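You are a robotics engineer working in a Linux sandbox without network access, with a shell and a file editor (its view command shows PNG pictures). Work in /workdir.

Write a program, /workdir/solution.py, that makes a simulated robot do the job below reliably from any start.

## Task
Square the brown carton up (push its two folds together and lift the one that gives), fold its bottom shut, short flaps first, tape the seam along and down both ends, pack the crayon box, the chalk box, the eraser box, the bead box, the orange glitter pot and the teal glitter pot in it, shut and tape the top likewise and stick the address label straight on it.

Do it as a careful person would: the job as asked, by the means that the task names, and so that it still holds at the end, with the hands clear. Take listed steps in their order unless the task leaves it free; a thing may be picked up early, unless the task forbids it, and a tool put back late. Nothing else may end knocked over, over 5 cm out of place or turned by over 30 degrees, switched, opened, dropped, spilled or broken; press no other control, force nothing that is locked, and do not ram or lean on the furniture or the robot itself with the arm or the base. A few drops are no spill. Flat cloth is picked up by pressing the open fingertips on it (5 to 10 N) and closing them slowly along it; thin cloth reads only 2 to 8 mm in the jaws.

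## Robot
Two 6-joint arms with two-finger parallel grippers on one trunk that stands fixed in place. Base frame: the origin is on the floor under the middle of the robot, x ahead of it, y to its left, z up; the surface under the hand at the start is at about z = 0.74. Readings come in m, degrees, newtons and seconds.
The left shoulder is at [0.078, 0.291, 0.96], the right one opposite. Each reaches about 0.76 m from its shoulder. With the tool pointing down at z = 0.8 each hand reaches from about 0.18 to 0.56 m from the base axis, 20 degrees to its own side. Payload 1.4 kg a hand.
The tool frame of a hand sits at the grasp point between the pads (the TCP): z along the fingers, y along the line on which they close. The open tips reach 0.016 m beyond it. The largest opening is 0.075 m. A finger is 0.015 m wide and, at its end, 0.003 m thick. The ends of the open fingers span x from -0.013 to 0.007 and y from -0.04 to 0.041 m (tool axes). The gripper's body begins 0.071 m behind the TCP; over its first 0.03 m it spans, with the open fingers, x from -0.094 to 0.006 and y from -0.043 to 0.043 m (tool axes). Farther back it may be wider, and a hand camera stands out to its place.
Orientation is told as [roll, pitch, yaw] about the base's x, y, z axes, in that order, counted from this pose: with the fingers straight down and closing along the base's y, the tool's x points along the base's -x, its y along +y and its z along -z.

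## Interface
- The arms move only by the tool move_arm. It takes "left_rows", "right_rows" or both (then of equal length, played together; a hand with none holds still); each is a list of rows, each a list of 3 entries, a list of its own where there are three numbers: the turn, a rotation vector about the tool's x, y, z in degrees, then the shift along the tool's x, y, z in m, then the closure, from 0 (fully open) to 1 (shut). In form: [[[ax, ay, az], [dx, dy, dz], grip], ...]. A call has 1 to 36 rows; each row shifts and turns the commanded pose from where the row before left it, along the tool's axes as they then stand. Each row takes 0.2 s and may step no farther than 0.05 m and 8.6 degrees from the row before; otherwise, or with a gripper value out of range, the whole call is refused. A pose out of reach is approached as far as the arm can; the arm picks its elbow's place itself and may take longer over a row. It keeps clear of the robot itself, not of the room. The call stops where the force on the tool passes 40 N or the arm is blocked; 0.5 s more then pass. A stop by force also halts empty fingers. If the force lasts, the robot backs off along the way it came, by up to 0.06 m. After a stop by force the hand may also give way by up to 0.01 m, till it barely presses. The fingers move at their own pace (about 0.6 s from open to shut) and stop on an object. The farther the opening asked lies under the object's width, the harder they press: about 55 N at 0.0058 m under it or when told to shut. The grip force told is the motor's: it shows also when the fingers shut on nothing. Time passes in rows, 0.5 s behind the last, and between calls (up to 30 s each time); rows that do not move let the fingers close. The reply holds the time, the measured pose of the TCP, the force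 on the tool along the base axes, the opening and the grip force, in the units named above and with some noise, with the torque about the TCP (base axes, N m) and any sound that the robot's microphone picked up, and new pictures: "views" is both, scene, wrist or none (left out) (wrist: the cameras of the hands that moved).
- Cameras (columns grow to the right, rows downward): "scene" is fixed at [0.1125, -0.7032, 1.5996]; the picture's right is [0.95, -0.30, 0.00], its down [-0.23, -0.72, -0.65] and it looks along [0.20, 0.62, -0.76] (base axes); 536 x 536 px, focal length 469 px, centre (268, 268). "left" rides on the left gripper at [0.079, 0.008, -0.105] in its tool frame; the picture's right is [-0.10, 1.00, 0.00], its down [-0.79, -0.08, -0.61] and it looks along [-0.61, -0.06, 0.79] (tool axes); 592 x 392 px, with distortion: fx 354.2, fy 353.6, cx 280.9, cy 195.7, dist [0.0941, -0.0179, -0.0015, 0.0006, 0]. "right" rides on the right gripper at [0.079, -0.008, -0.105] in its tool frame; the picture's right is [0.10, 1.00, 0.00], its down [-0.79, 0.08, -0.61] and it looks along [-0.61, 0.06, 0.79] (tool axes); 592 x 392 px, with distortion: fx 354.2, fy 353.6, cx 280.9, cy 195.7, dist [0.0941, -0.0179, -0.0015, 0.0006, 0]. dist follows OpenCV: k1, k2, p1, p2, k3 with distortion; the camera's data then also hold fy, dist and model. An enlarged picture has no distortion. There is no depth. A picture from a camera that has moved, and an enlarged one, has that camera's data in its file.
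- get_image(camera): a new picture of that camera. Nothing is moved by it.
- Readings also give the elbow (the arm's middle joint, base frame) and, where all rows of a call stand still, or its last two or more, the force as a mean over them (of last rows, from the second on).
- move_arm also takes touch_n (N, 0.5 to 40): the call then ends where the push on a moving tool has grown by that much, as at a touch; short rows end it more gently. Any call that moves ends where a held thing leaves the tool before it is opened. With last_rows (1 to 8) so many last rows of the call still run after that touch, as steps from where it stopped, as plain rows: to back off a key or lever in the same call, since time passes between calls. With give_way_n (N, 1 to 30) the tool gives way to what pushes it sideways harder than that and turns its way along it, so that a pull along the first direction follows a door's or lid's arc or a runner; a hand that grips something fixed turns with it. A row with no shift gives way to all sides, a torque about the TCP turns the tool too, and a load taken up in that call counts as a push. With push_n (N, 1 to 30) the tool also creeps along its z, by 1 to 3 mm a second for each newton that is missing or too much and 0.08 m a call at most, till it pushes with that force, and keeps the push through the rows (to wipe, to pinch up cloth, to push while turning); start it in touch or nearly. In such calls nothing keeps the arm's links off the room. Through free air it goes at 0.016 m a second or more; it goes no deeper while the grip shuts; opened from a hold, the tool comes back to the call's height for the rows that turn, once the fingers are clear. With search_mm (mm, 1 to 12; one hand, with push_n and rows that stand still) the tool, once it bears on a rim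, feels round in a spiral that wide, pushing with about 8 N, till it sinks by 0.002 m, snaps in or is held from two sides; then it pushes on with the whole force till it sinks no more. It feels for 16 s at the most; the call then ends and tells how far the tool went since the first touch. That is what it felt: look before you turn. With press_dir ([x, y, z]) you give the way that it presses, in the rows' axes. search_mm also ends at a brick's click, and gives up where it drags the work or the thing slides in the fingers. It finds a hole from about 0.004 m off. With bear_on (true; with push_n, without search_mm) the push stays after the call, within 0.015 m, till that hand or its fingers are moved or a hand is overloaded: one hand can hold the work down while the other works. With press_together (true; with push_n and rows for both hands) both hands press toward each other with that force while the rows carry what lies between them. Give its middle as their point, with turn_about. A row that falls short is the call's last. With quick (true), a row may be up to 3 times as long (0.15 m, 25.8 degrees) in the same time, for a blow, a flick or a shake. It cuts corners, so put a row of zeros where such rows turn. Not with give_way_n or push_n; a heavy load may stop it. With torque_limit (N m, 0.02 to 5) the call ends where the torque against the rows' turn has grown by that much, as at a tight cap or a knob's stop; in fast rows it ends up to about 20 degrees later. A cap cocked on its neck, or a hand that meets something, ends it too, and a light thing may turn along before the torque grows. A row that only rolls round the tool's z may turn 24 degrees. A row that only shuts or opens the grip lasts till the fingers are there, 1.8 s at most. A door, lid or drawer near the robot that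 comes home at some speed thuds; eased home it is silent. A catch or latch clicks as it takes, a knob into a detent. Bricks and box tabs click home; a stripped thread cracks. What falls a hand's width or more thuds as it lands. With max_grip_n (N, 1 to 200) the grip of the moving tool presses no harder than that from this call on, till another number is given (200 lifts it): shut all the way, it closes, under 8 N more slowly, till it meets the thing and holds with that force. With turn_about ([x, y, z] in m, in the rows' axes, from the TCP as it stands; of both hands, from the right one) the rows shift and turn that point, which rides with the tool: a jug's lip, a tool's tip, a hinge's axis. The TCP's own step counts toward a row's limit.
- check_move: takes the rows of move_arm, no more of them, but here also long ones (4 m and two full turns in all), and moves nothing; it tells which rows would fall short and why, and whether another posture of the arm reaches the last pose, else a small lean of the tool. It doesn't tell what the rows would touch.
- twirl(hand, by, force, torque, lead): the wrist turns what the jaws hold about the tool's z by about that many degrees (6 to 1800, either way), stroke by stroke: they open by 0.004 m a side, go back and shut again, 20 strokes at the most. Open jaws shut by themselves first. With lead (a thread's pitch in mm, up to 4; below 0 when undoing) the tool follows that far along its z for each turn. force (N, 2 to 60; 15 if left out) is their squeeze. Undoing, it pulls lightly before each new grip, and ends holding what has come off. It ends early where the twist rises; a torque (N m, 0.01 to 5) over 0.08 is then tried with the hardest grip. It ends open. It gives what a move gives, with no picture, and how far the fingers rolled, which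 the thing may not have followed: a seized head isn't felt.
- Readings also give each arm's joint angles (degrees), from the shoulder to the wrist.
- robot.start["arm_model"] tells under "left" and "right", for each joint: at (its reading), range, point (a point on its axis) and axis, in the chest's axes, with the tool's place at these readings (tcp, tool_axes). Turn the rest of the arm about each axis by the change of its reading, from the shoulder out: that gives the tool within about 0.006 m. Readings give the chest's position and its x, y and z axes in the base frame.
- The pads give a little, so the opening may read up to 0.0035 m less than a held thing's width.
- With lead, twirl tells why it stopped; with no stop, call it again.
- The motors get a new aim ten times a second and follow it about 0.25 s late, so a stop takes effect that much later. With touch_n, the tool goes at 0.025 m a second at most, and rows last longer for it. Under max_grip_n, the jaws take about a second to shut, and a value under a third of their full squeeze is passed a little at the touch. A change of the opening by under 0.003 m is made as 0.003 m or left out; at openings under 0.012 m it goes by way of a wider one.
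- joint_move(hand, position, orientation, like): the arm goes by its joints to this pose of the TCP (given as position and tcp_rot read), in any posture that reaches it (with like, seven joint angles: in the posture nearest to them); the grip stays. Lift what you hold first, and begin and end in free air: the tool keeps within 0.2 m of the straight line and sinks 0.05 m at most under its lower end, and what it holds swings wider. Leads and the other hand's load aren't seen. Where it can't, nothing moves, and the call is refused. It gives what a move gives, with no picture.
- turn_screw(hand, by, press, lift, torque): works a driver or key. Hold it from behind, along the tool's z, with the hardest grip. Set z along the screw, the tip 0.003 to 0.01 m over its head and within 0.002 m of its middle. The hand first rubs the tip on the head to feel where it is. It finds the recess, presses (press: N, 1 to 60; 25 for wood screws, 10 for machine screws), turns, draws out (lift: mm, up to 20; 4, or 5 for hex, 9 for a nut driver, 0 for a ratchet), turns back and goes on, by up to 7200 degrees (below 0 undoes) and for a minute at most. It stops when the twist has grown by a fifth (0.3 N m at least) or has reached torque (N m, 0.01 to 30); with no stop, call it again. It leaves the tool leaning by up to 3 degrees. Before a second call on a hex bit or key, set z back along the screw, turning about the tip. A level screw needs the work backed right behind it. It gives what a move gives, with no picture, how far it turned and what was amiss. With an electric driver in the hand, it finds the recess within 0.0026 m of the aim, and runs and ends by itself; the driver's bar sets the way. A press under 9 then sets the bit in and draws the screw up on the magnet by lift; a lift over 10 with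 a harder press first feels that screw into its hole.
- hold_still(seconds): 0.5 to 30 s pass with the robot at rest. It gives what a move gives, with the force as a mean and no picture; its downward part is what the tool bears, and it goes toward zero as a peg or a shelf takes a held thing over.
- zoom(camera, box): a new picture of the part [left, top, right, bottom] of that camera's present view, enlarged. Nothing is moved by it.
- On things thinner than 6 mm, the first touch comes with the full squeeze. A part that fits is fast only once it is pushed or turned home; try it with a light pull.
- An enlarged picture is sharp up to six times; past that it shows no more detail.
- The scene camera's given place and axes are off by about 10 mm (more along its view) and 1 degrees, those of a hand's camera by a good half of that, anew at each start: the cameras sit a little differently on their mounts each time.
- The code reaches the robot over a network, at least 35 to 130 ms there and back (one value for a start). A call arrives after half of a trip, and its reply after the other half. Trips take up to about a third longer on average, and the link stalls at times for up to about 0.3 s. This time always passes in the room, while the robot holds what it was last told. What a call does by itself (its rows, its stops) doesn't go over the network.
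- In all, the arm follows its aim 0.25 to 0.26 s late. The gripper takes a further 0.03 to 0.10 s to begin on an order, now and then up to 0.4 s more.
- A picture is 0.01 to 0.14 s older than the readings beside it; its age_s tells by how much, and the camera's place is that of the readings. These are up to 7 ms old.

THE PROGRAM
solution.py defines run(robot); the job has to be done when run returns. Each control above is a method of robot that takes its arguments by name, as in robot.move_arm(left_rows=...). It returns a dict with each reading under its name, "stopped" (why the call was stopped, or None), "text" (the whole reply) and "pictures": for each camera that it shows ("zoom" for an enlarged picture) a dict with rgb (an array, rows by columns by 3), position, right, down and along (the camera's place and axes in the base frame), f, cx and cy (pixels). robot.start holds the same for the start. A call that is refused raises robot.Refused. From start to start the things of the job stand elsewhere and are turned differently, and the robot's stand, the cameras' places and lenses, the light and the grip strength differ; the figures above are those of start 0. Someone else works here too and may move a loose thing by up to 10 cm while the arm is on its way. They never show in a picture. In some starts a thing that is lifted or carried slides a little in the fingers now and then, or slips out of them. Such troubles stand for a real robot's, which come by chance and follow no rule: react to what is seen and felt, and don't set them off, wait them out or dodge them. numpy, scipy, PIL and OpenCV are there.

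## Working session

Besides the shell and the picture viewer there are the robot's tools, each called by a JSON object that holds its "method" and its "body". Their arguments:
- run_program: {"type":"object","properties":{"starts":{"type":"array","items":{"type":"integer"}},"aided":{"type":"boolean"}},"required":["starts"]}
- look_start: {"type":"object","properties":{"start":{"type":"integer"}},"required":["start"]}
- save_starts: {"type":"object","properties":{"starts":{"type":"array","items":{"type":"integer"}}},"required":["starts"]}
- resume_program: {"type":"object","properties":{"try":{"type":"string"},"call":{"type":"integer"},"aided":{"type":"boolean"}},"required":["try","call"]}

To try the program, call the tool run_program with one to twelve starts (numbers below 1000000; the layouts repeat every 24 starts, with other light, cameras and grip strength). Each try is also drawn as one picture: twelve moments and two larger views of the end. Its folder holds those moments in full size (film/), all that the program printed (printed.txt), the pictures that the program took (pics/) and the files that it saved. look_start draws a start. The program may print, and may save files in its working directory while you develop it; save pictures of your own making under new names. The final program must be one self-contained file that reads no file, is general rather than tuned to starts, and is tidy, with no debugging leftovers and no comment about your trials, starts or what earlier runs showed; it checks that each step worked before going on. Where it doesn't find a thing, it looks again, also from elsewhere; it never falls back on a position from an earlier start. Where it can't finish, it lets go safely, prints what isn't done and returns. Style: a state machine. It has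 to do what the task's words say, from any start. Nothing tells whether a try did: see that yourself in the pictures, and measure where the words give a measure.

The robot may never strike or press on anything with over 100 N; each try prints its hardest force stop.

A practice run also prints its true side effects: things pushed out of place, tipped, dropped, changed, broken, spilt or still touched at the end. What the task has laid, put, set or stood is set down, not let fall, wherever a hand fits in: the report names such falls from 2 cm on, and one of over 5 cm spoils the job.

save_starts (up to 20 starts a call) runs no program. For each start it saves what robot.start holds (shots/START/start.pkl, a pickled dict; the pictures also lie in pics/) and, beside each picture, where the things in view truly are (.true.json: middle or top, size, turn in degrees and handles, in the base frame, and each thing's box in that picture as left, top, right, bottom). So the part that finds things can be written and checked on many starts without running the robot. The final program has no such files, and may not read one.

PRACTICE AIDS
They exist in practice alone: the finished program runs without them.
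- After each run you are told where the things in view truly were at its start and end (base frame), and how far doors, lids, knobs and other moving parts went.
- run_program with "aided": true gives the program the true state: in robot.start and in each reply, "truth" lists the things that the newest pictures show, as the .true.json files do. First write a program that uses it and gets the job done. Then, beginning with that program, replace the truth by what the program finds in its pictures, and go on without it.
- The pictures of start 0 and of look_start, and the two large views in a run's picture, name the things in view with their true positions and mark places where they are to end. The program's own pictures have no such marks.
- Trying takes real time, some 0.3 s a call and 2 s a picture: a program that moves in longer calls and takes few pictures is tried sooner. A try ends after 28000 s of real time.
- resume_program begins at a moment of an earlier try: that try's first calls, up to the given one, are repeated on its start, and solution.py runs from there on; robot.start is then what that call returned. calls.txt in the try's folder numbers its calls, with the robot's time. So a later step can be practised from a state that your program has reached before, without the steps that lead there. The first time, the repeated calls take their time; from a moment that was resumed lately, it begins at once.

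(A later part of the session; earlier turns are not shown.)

View /workdir/runs/173_start356/film.png

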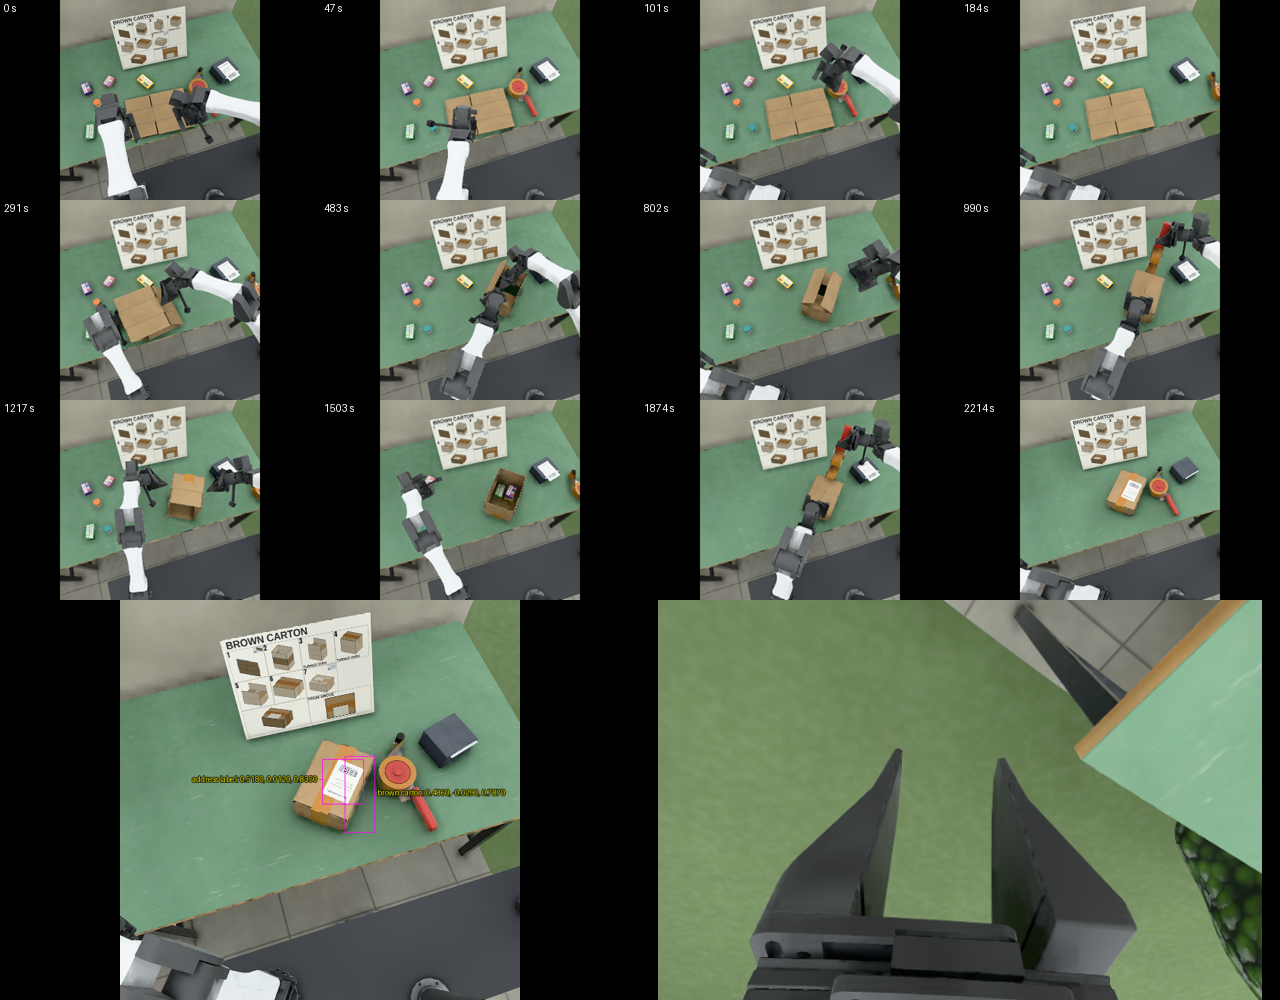

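```bash
cd /workdir; ls runs/173_start348/pics/*.png | wc -l; ls runs/173_start348/pics | grep png | sort -n | tail -70 | tr '\n' ' '; grep -n "get_image\|hold_still" runs/173_start348/calls.txt | tail -30 | awk '{printf "%s:%s ", $1,$4}'; head -3 runs/173_start348/calls.txt
```

```text
158
497_right.png 501_left.png 502_zoom.png 507_left.png 508_zoom.png 532_left.png 534_zoom.png 536_left.png 537_zoom.png 540_left.png 541_zoom.png 565_left.png 567_zoom.png 569_left.png 570_zoom.png 575_left.png 576_zoom.png 600_left.png 602_zoom.png 604_left.png 605_zoom.png 609_left.png 610_zoom.png 635_left.png 637_zoom.png 639_left.png 640_zoom.png 645_left.png 646_zoom.png 672_left.png 674_zoom.png 676_left.png 677_zoom.png 682_left.png 683_zoom.png 705_left.png 706_zoom.png 715_zoom.png 732_left.png 733_zoom.png 746_left.png 747_zoom.png 752_left.png 753_zoom.png 767_left.png 768_zoom.png 772_left.png 773_zoom.png 780_right.png 788_zoom.png 843_right.png 848_zoom.png 849_zoom.png 852_left.png 856_right.png 858_zoom.png 860_right.png 879_zoom.png 880_zoom.png 882_right.png 895_zoom.png 907_zoom.png 908_zoom.png 931_zoom.png 932_zoom.png 933_zoom.png 947_zoom.png 948_zoom.png 954_right.png 974_right.png 521:521:get_image 544:544:hold_still 545:545:get_image 549:549:get_image 554:554:get_image 578:578:hold_still 579:579:get_image 583:583:get_image 589:589:get_image 614:614:hold_still 615:615:get_image 619:619:get_image 625:625:get_image 646:646:hold_still 647:647:get_image 673:673:get_image 687:687:get_image 693:693:get_image 707:707:get_image 712:712:get_image 720:720:get_image 782:782:get_image 789:789:hold_still 790:790:get_image 793:793:hold_still 794:794:get_image 798:798:get_image 819:819:get_image 889:889:get_image 909:909:get_image 1 0.8 s move_arm
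2 1.6 s joint_move
3 4.3 s move_arm
```

```bash
cd /workdir; python3 - <<'E'
s=open('dev/tapes.py').read()
a=s.index("    for f in glob.glob(x+'/pics"); b=s.index("    ks=sorted(P)")
s=s[:a]+'''    fs=sorted((f for f in glob.glob(x+'/pics/*.png') if f.endswith(('left.png','right.png')) and '/000_' not in f),key=lambda f:int(os.path.basename(f).split('_')[0]))
    gs=[k for k in sorted(calls) if calls[k]=='get_image']; assert len(fs)==len(gs),(len(fs),len(gs))
    for k,f in zip(gs,fs):
        if calls.get(k-1)=='hold_still' and k>130: P[k]=(f[:-4].split('_')[-1],f,json.load(open(f[:-4]+'.json')))
'''+s[b:]
open('dev/tapes.py','w').write(s)
E
python3 dev/tapes.py 173
```

```text
348 [(379, 2.03), (388, 2.1), (423, 2.1), (442, 2.08), (790, 1.94)] [479, 511, 545, 579, 615, 647]
349 [(425, 2.06), (434, 2.08), (469, 2.1), (486, 2.08), (868, 1.95)] [522, 557, 591, 665, 698, 733]
350 [(344, 2.06), (353, 2.2), (390, 2.05), (408, 2.08), (758, 1.95)] [445, 479, 513, 548, 617]
351 [(343, 2.04), (352, 2.07), (389, 2.14), (408, 2.08), (819, 1.95)] [638, 672]
352 [(429, 2.03), (438, 2.09), (475, 2.07), (492, 2.09), (965, 1.95)] [549, 695, 759, 797, 830]
353 [(339, 2.04), (348, 2.09), (384, 2.06), (403, 2.08), (859, 1.96)] [503, 535, 569, 601, 675, 709]
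354 [(371, 2.02), (380, 2.22), (391, 2.22), (402, 2.21), (438, 2.05), (455, 2.07), (929, 1.93)] [492, 526, 589, 622, 708, 744]
355 [(411, 2.02), (420, 2.07), (457, 2.04), (477, 2.07), (863, 1.94)] [514, 549, 583, 616, 651, 685]
356 [(557, 2.1), (566, 2.07), (601, 2.09), (620, 2.07), (965, 1.93)] [794, 826]
357 [(379, 2.04), (388, 2.07), (422, 2.05), (440, 2.07), (886, 1.95)] [633, 696]
358 [(415, 2.03), (424, 2.08), (458, 2.09), (478, 2.07), (826, 1.92)] [516, 548, 582, 611, 681]
359 [(378, 2.03), (387, 2.08), (423, 2.05), (440, 2.08), (811, 1.95)] [476, 611, 670]
```

```bash
cd /workdir; sed -i "s/bottom=\[p for p in low.*/bottom=pairs[0]/; s/k<pairs\[-1\]\[0\] and np.array(P\[k\]\[2\]\['along'\])\[2\]<-.93/k<pairs[-1][0]-90 and np.array(P[k][2]['along'])[2]<-.85/" dev/tapes.py; python3 dev/tapes.py 173 >/dev/null; ls tmp/tapes*
```

```text
tmp/tapes0.png
tmp/tapes1.png
```

View /workdir/tmp/tapes0.png

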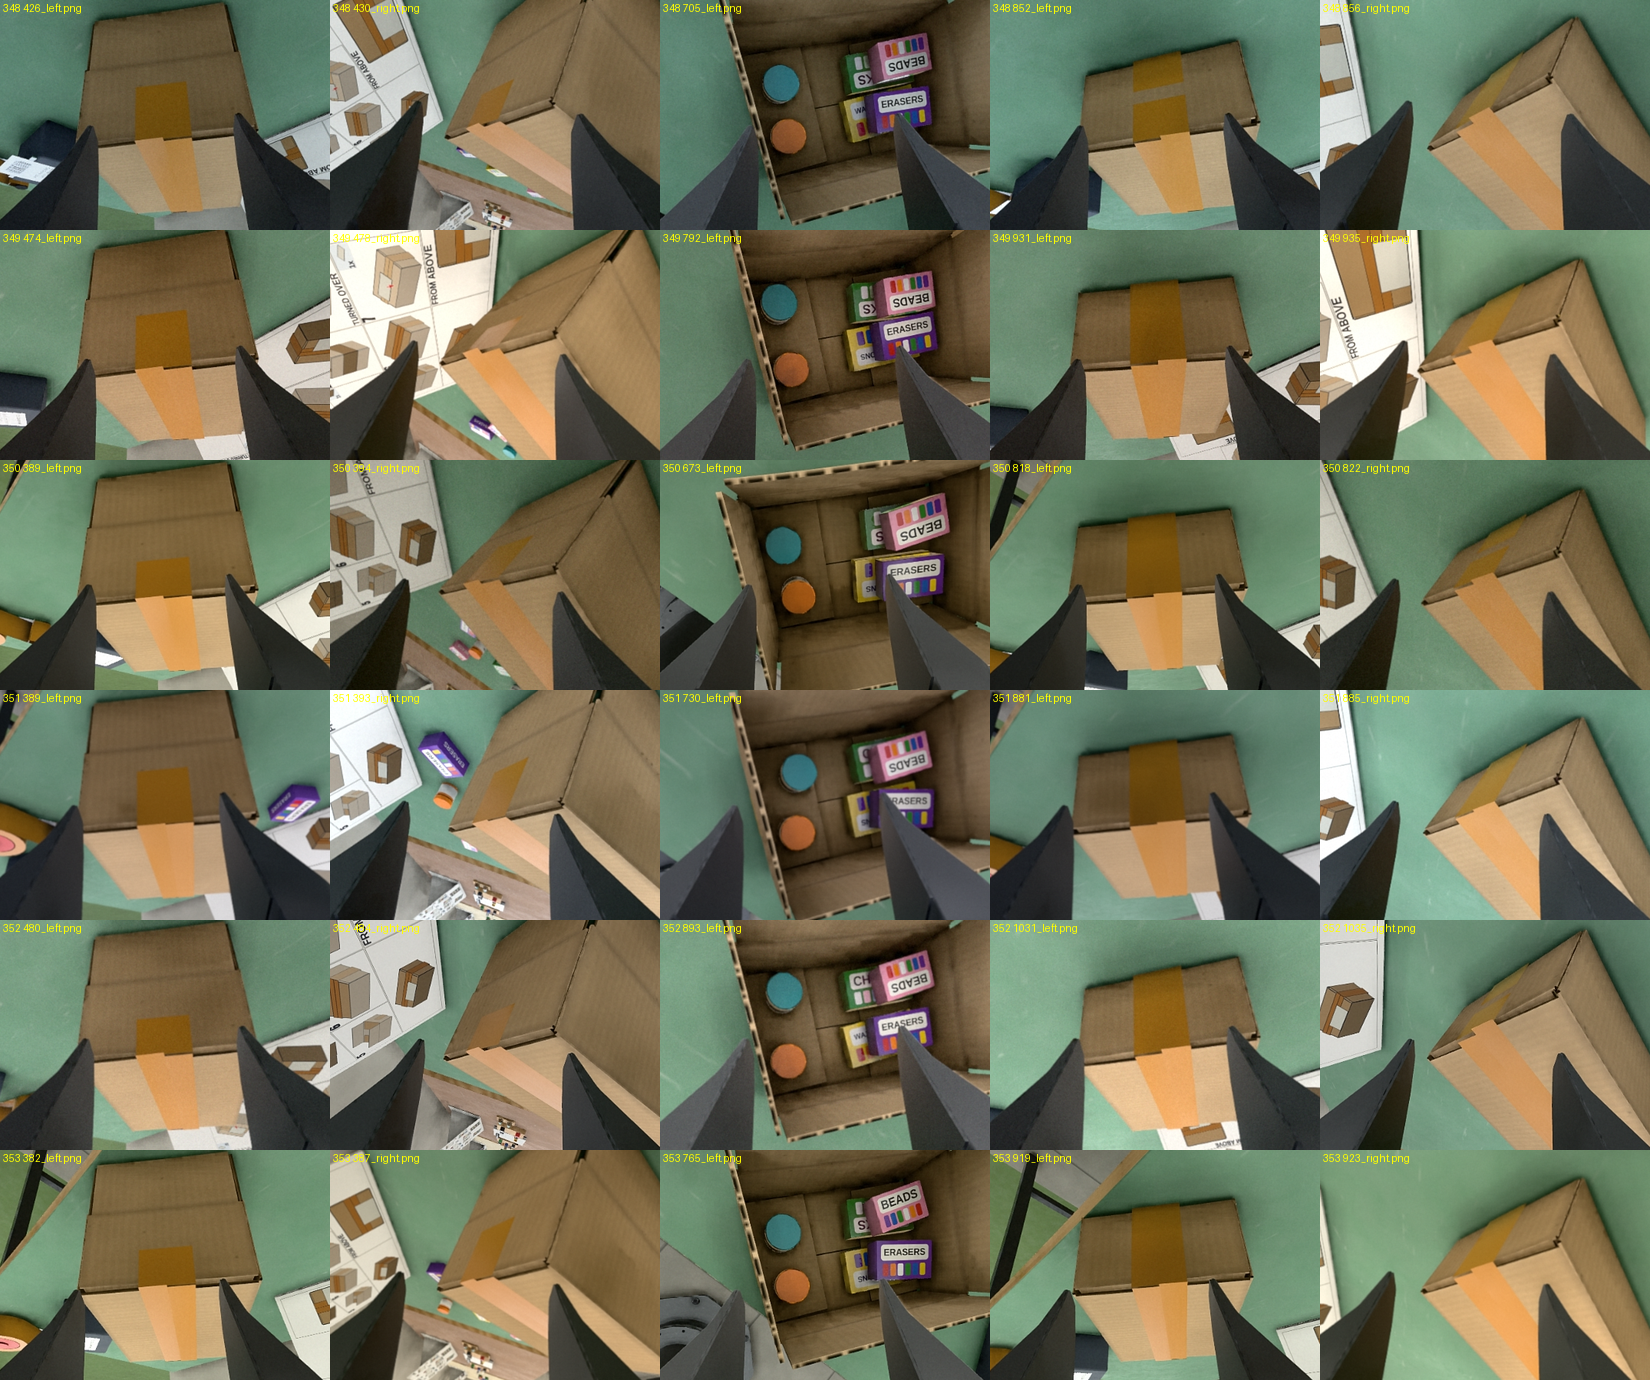

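View /workdir/tmp/tapes1.png

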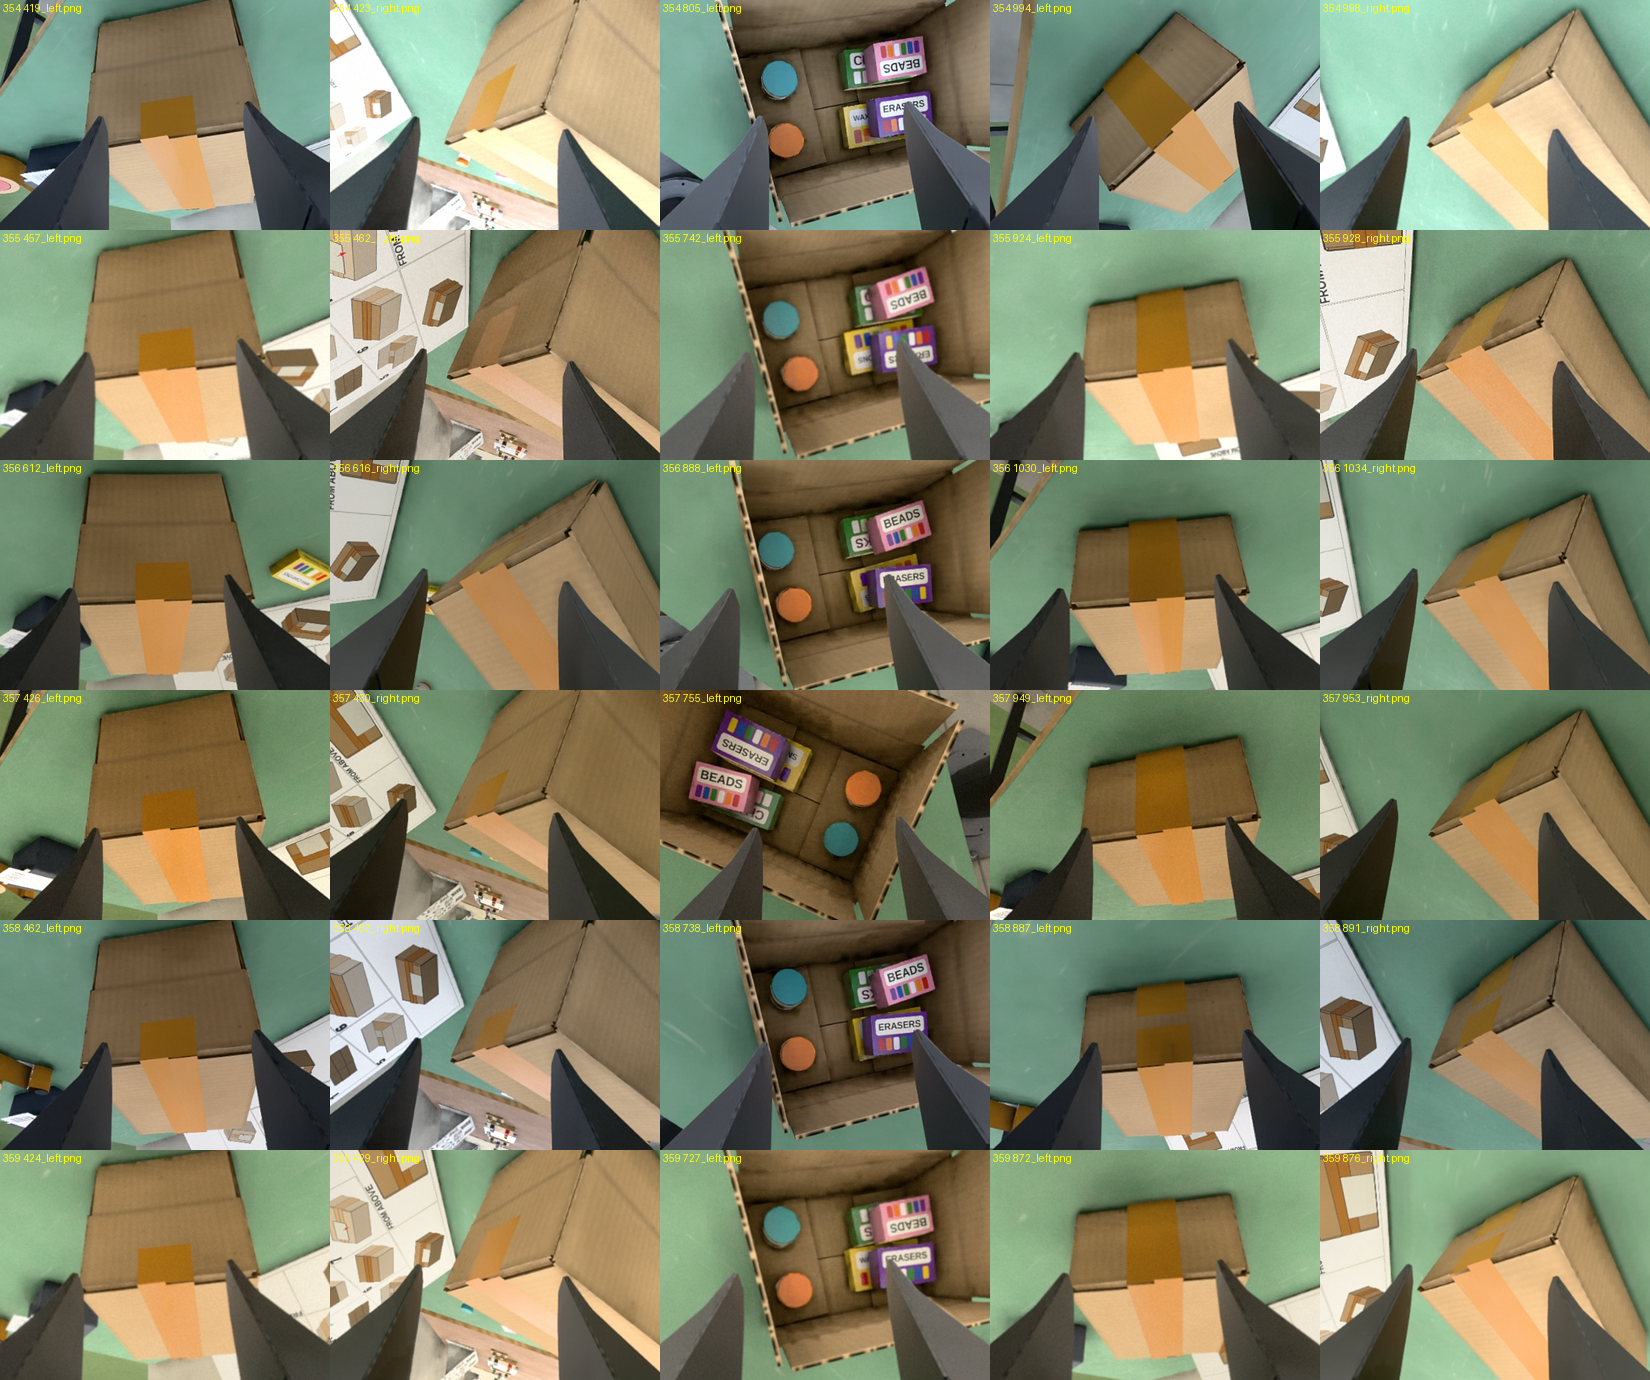

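```bash
cd /workdir; cmp solution.py runs/173_start359/solution.py && echo same; grep -nE "\bopen\(|pickle|json|truth|\bdbg\(|[^.]\blog\(|\bdump\(|\bkeep\(|imwrite|\.save\(|TODO|start [0-9]|trial|earlier run" solution.py; grep -n "^import\|^from\|print(" solution.py; python3 dev/lint.py solution.py
```

```text
same
1467:    def open(self, beyond=0):
3170:        squaring.open()
3194:        squaring.open(tube.corner + 8)
6:import re
7:from collections import Counter, namedtuple
8:from contextlib import suppress
9:from itertools import islice
11:import cv2
12:import numpy as np
13:from scipy import ndimage
14:from scipy.optimize import least_squares
15:from scipy.spatial.transform import Rotation, Slerp
2956:            print(f"{self.state}: giving up")
2962:            print(f"{self.state}: {trouble}")
2971:                print(f"letting go: {trouble}")
3418:    print("Not done: " + "; ".join(job.todo) if job.todo else "The carton is packed, taped and labelled.")
unused local board_at_slit outer
undefined set()
```

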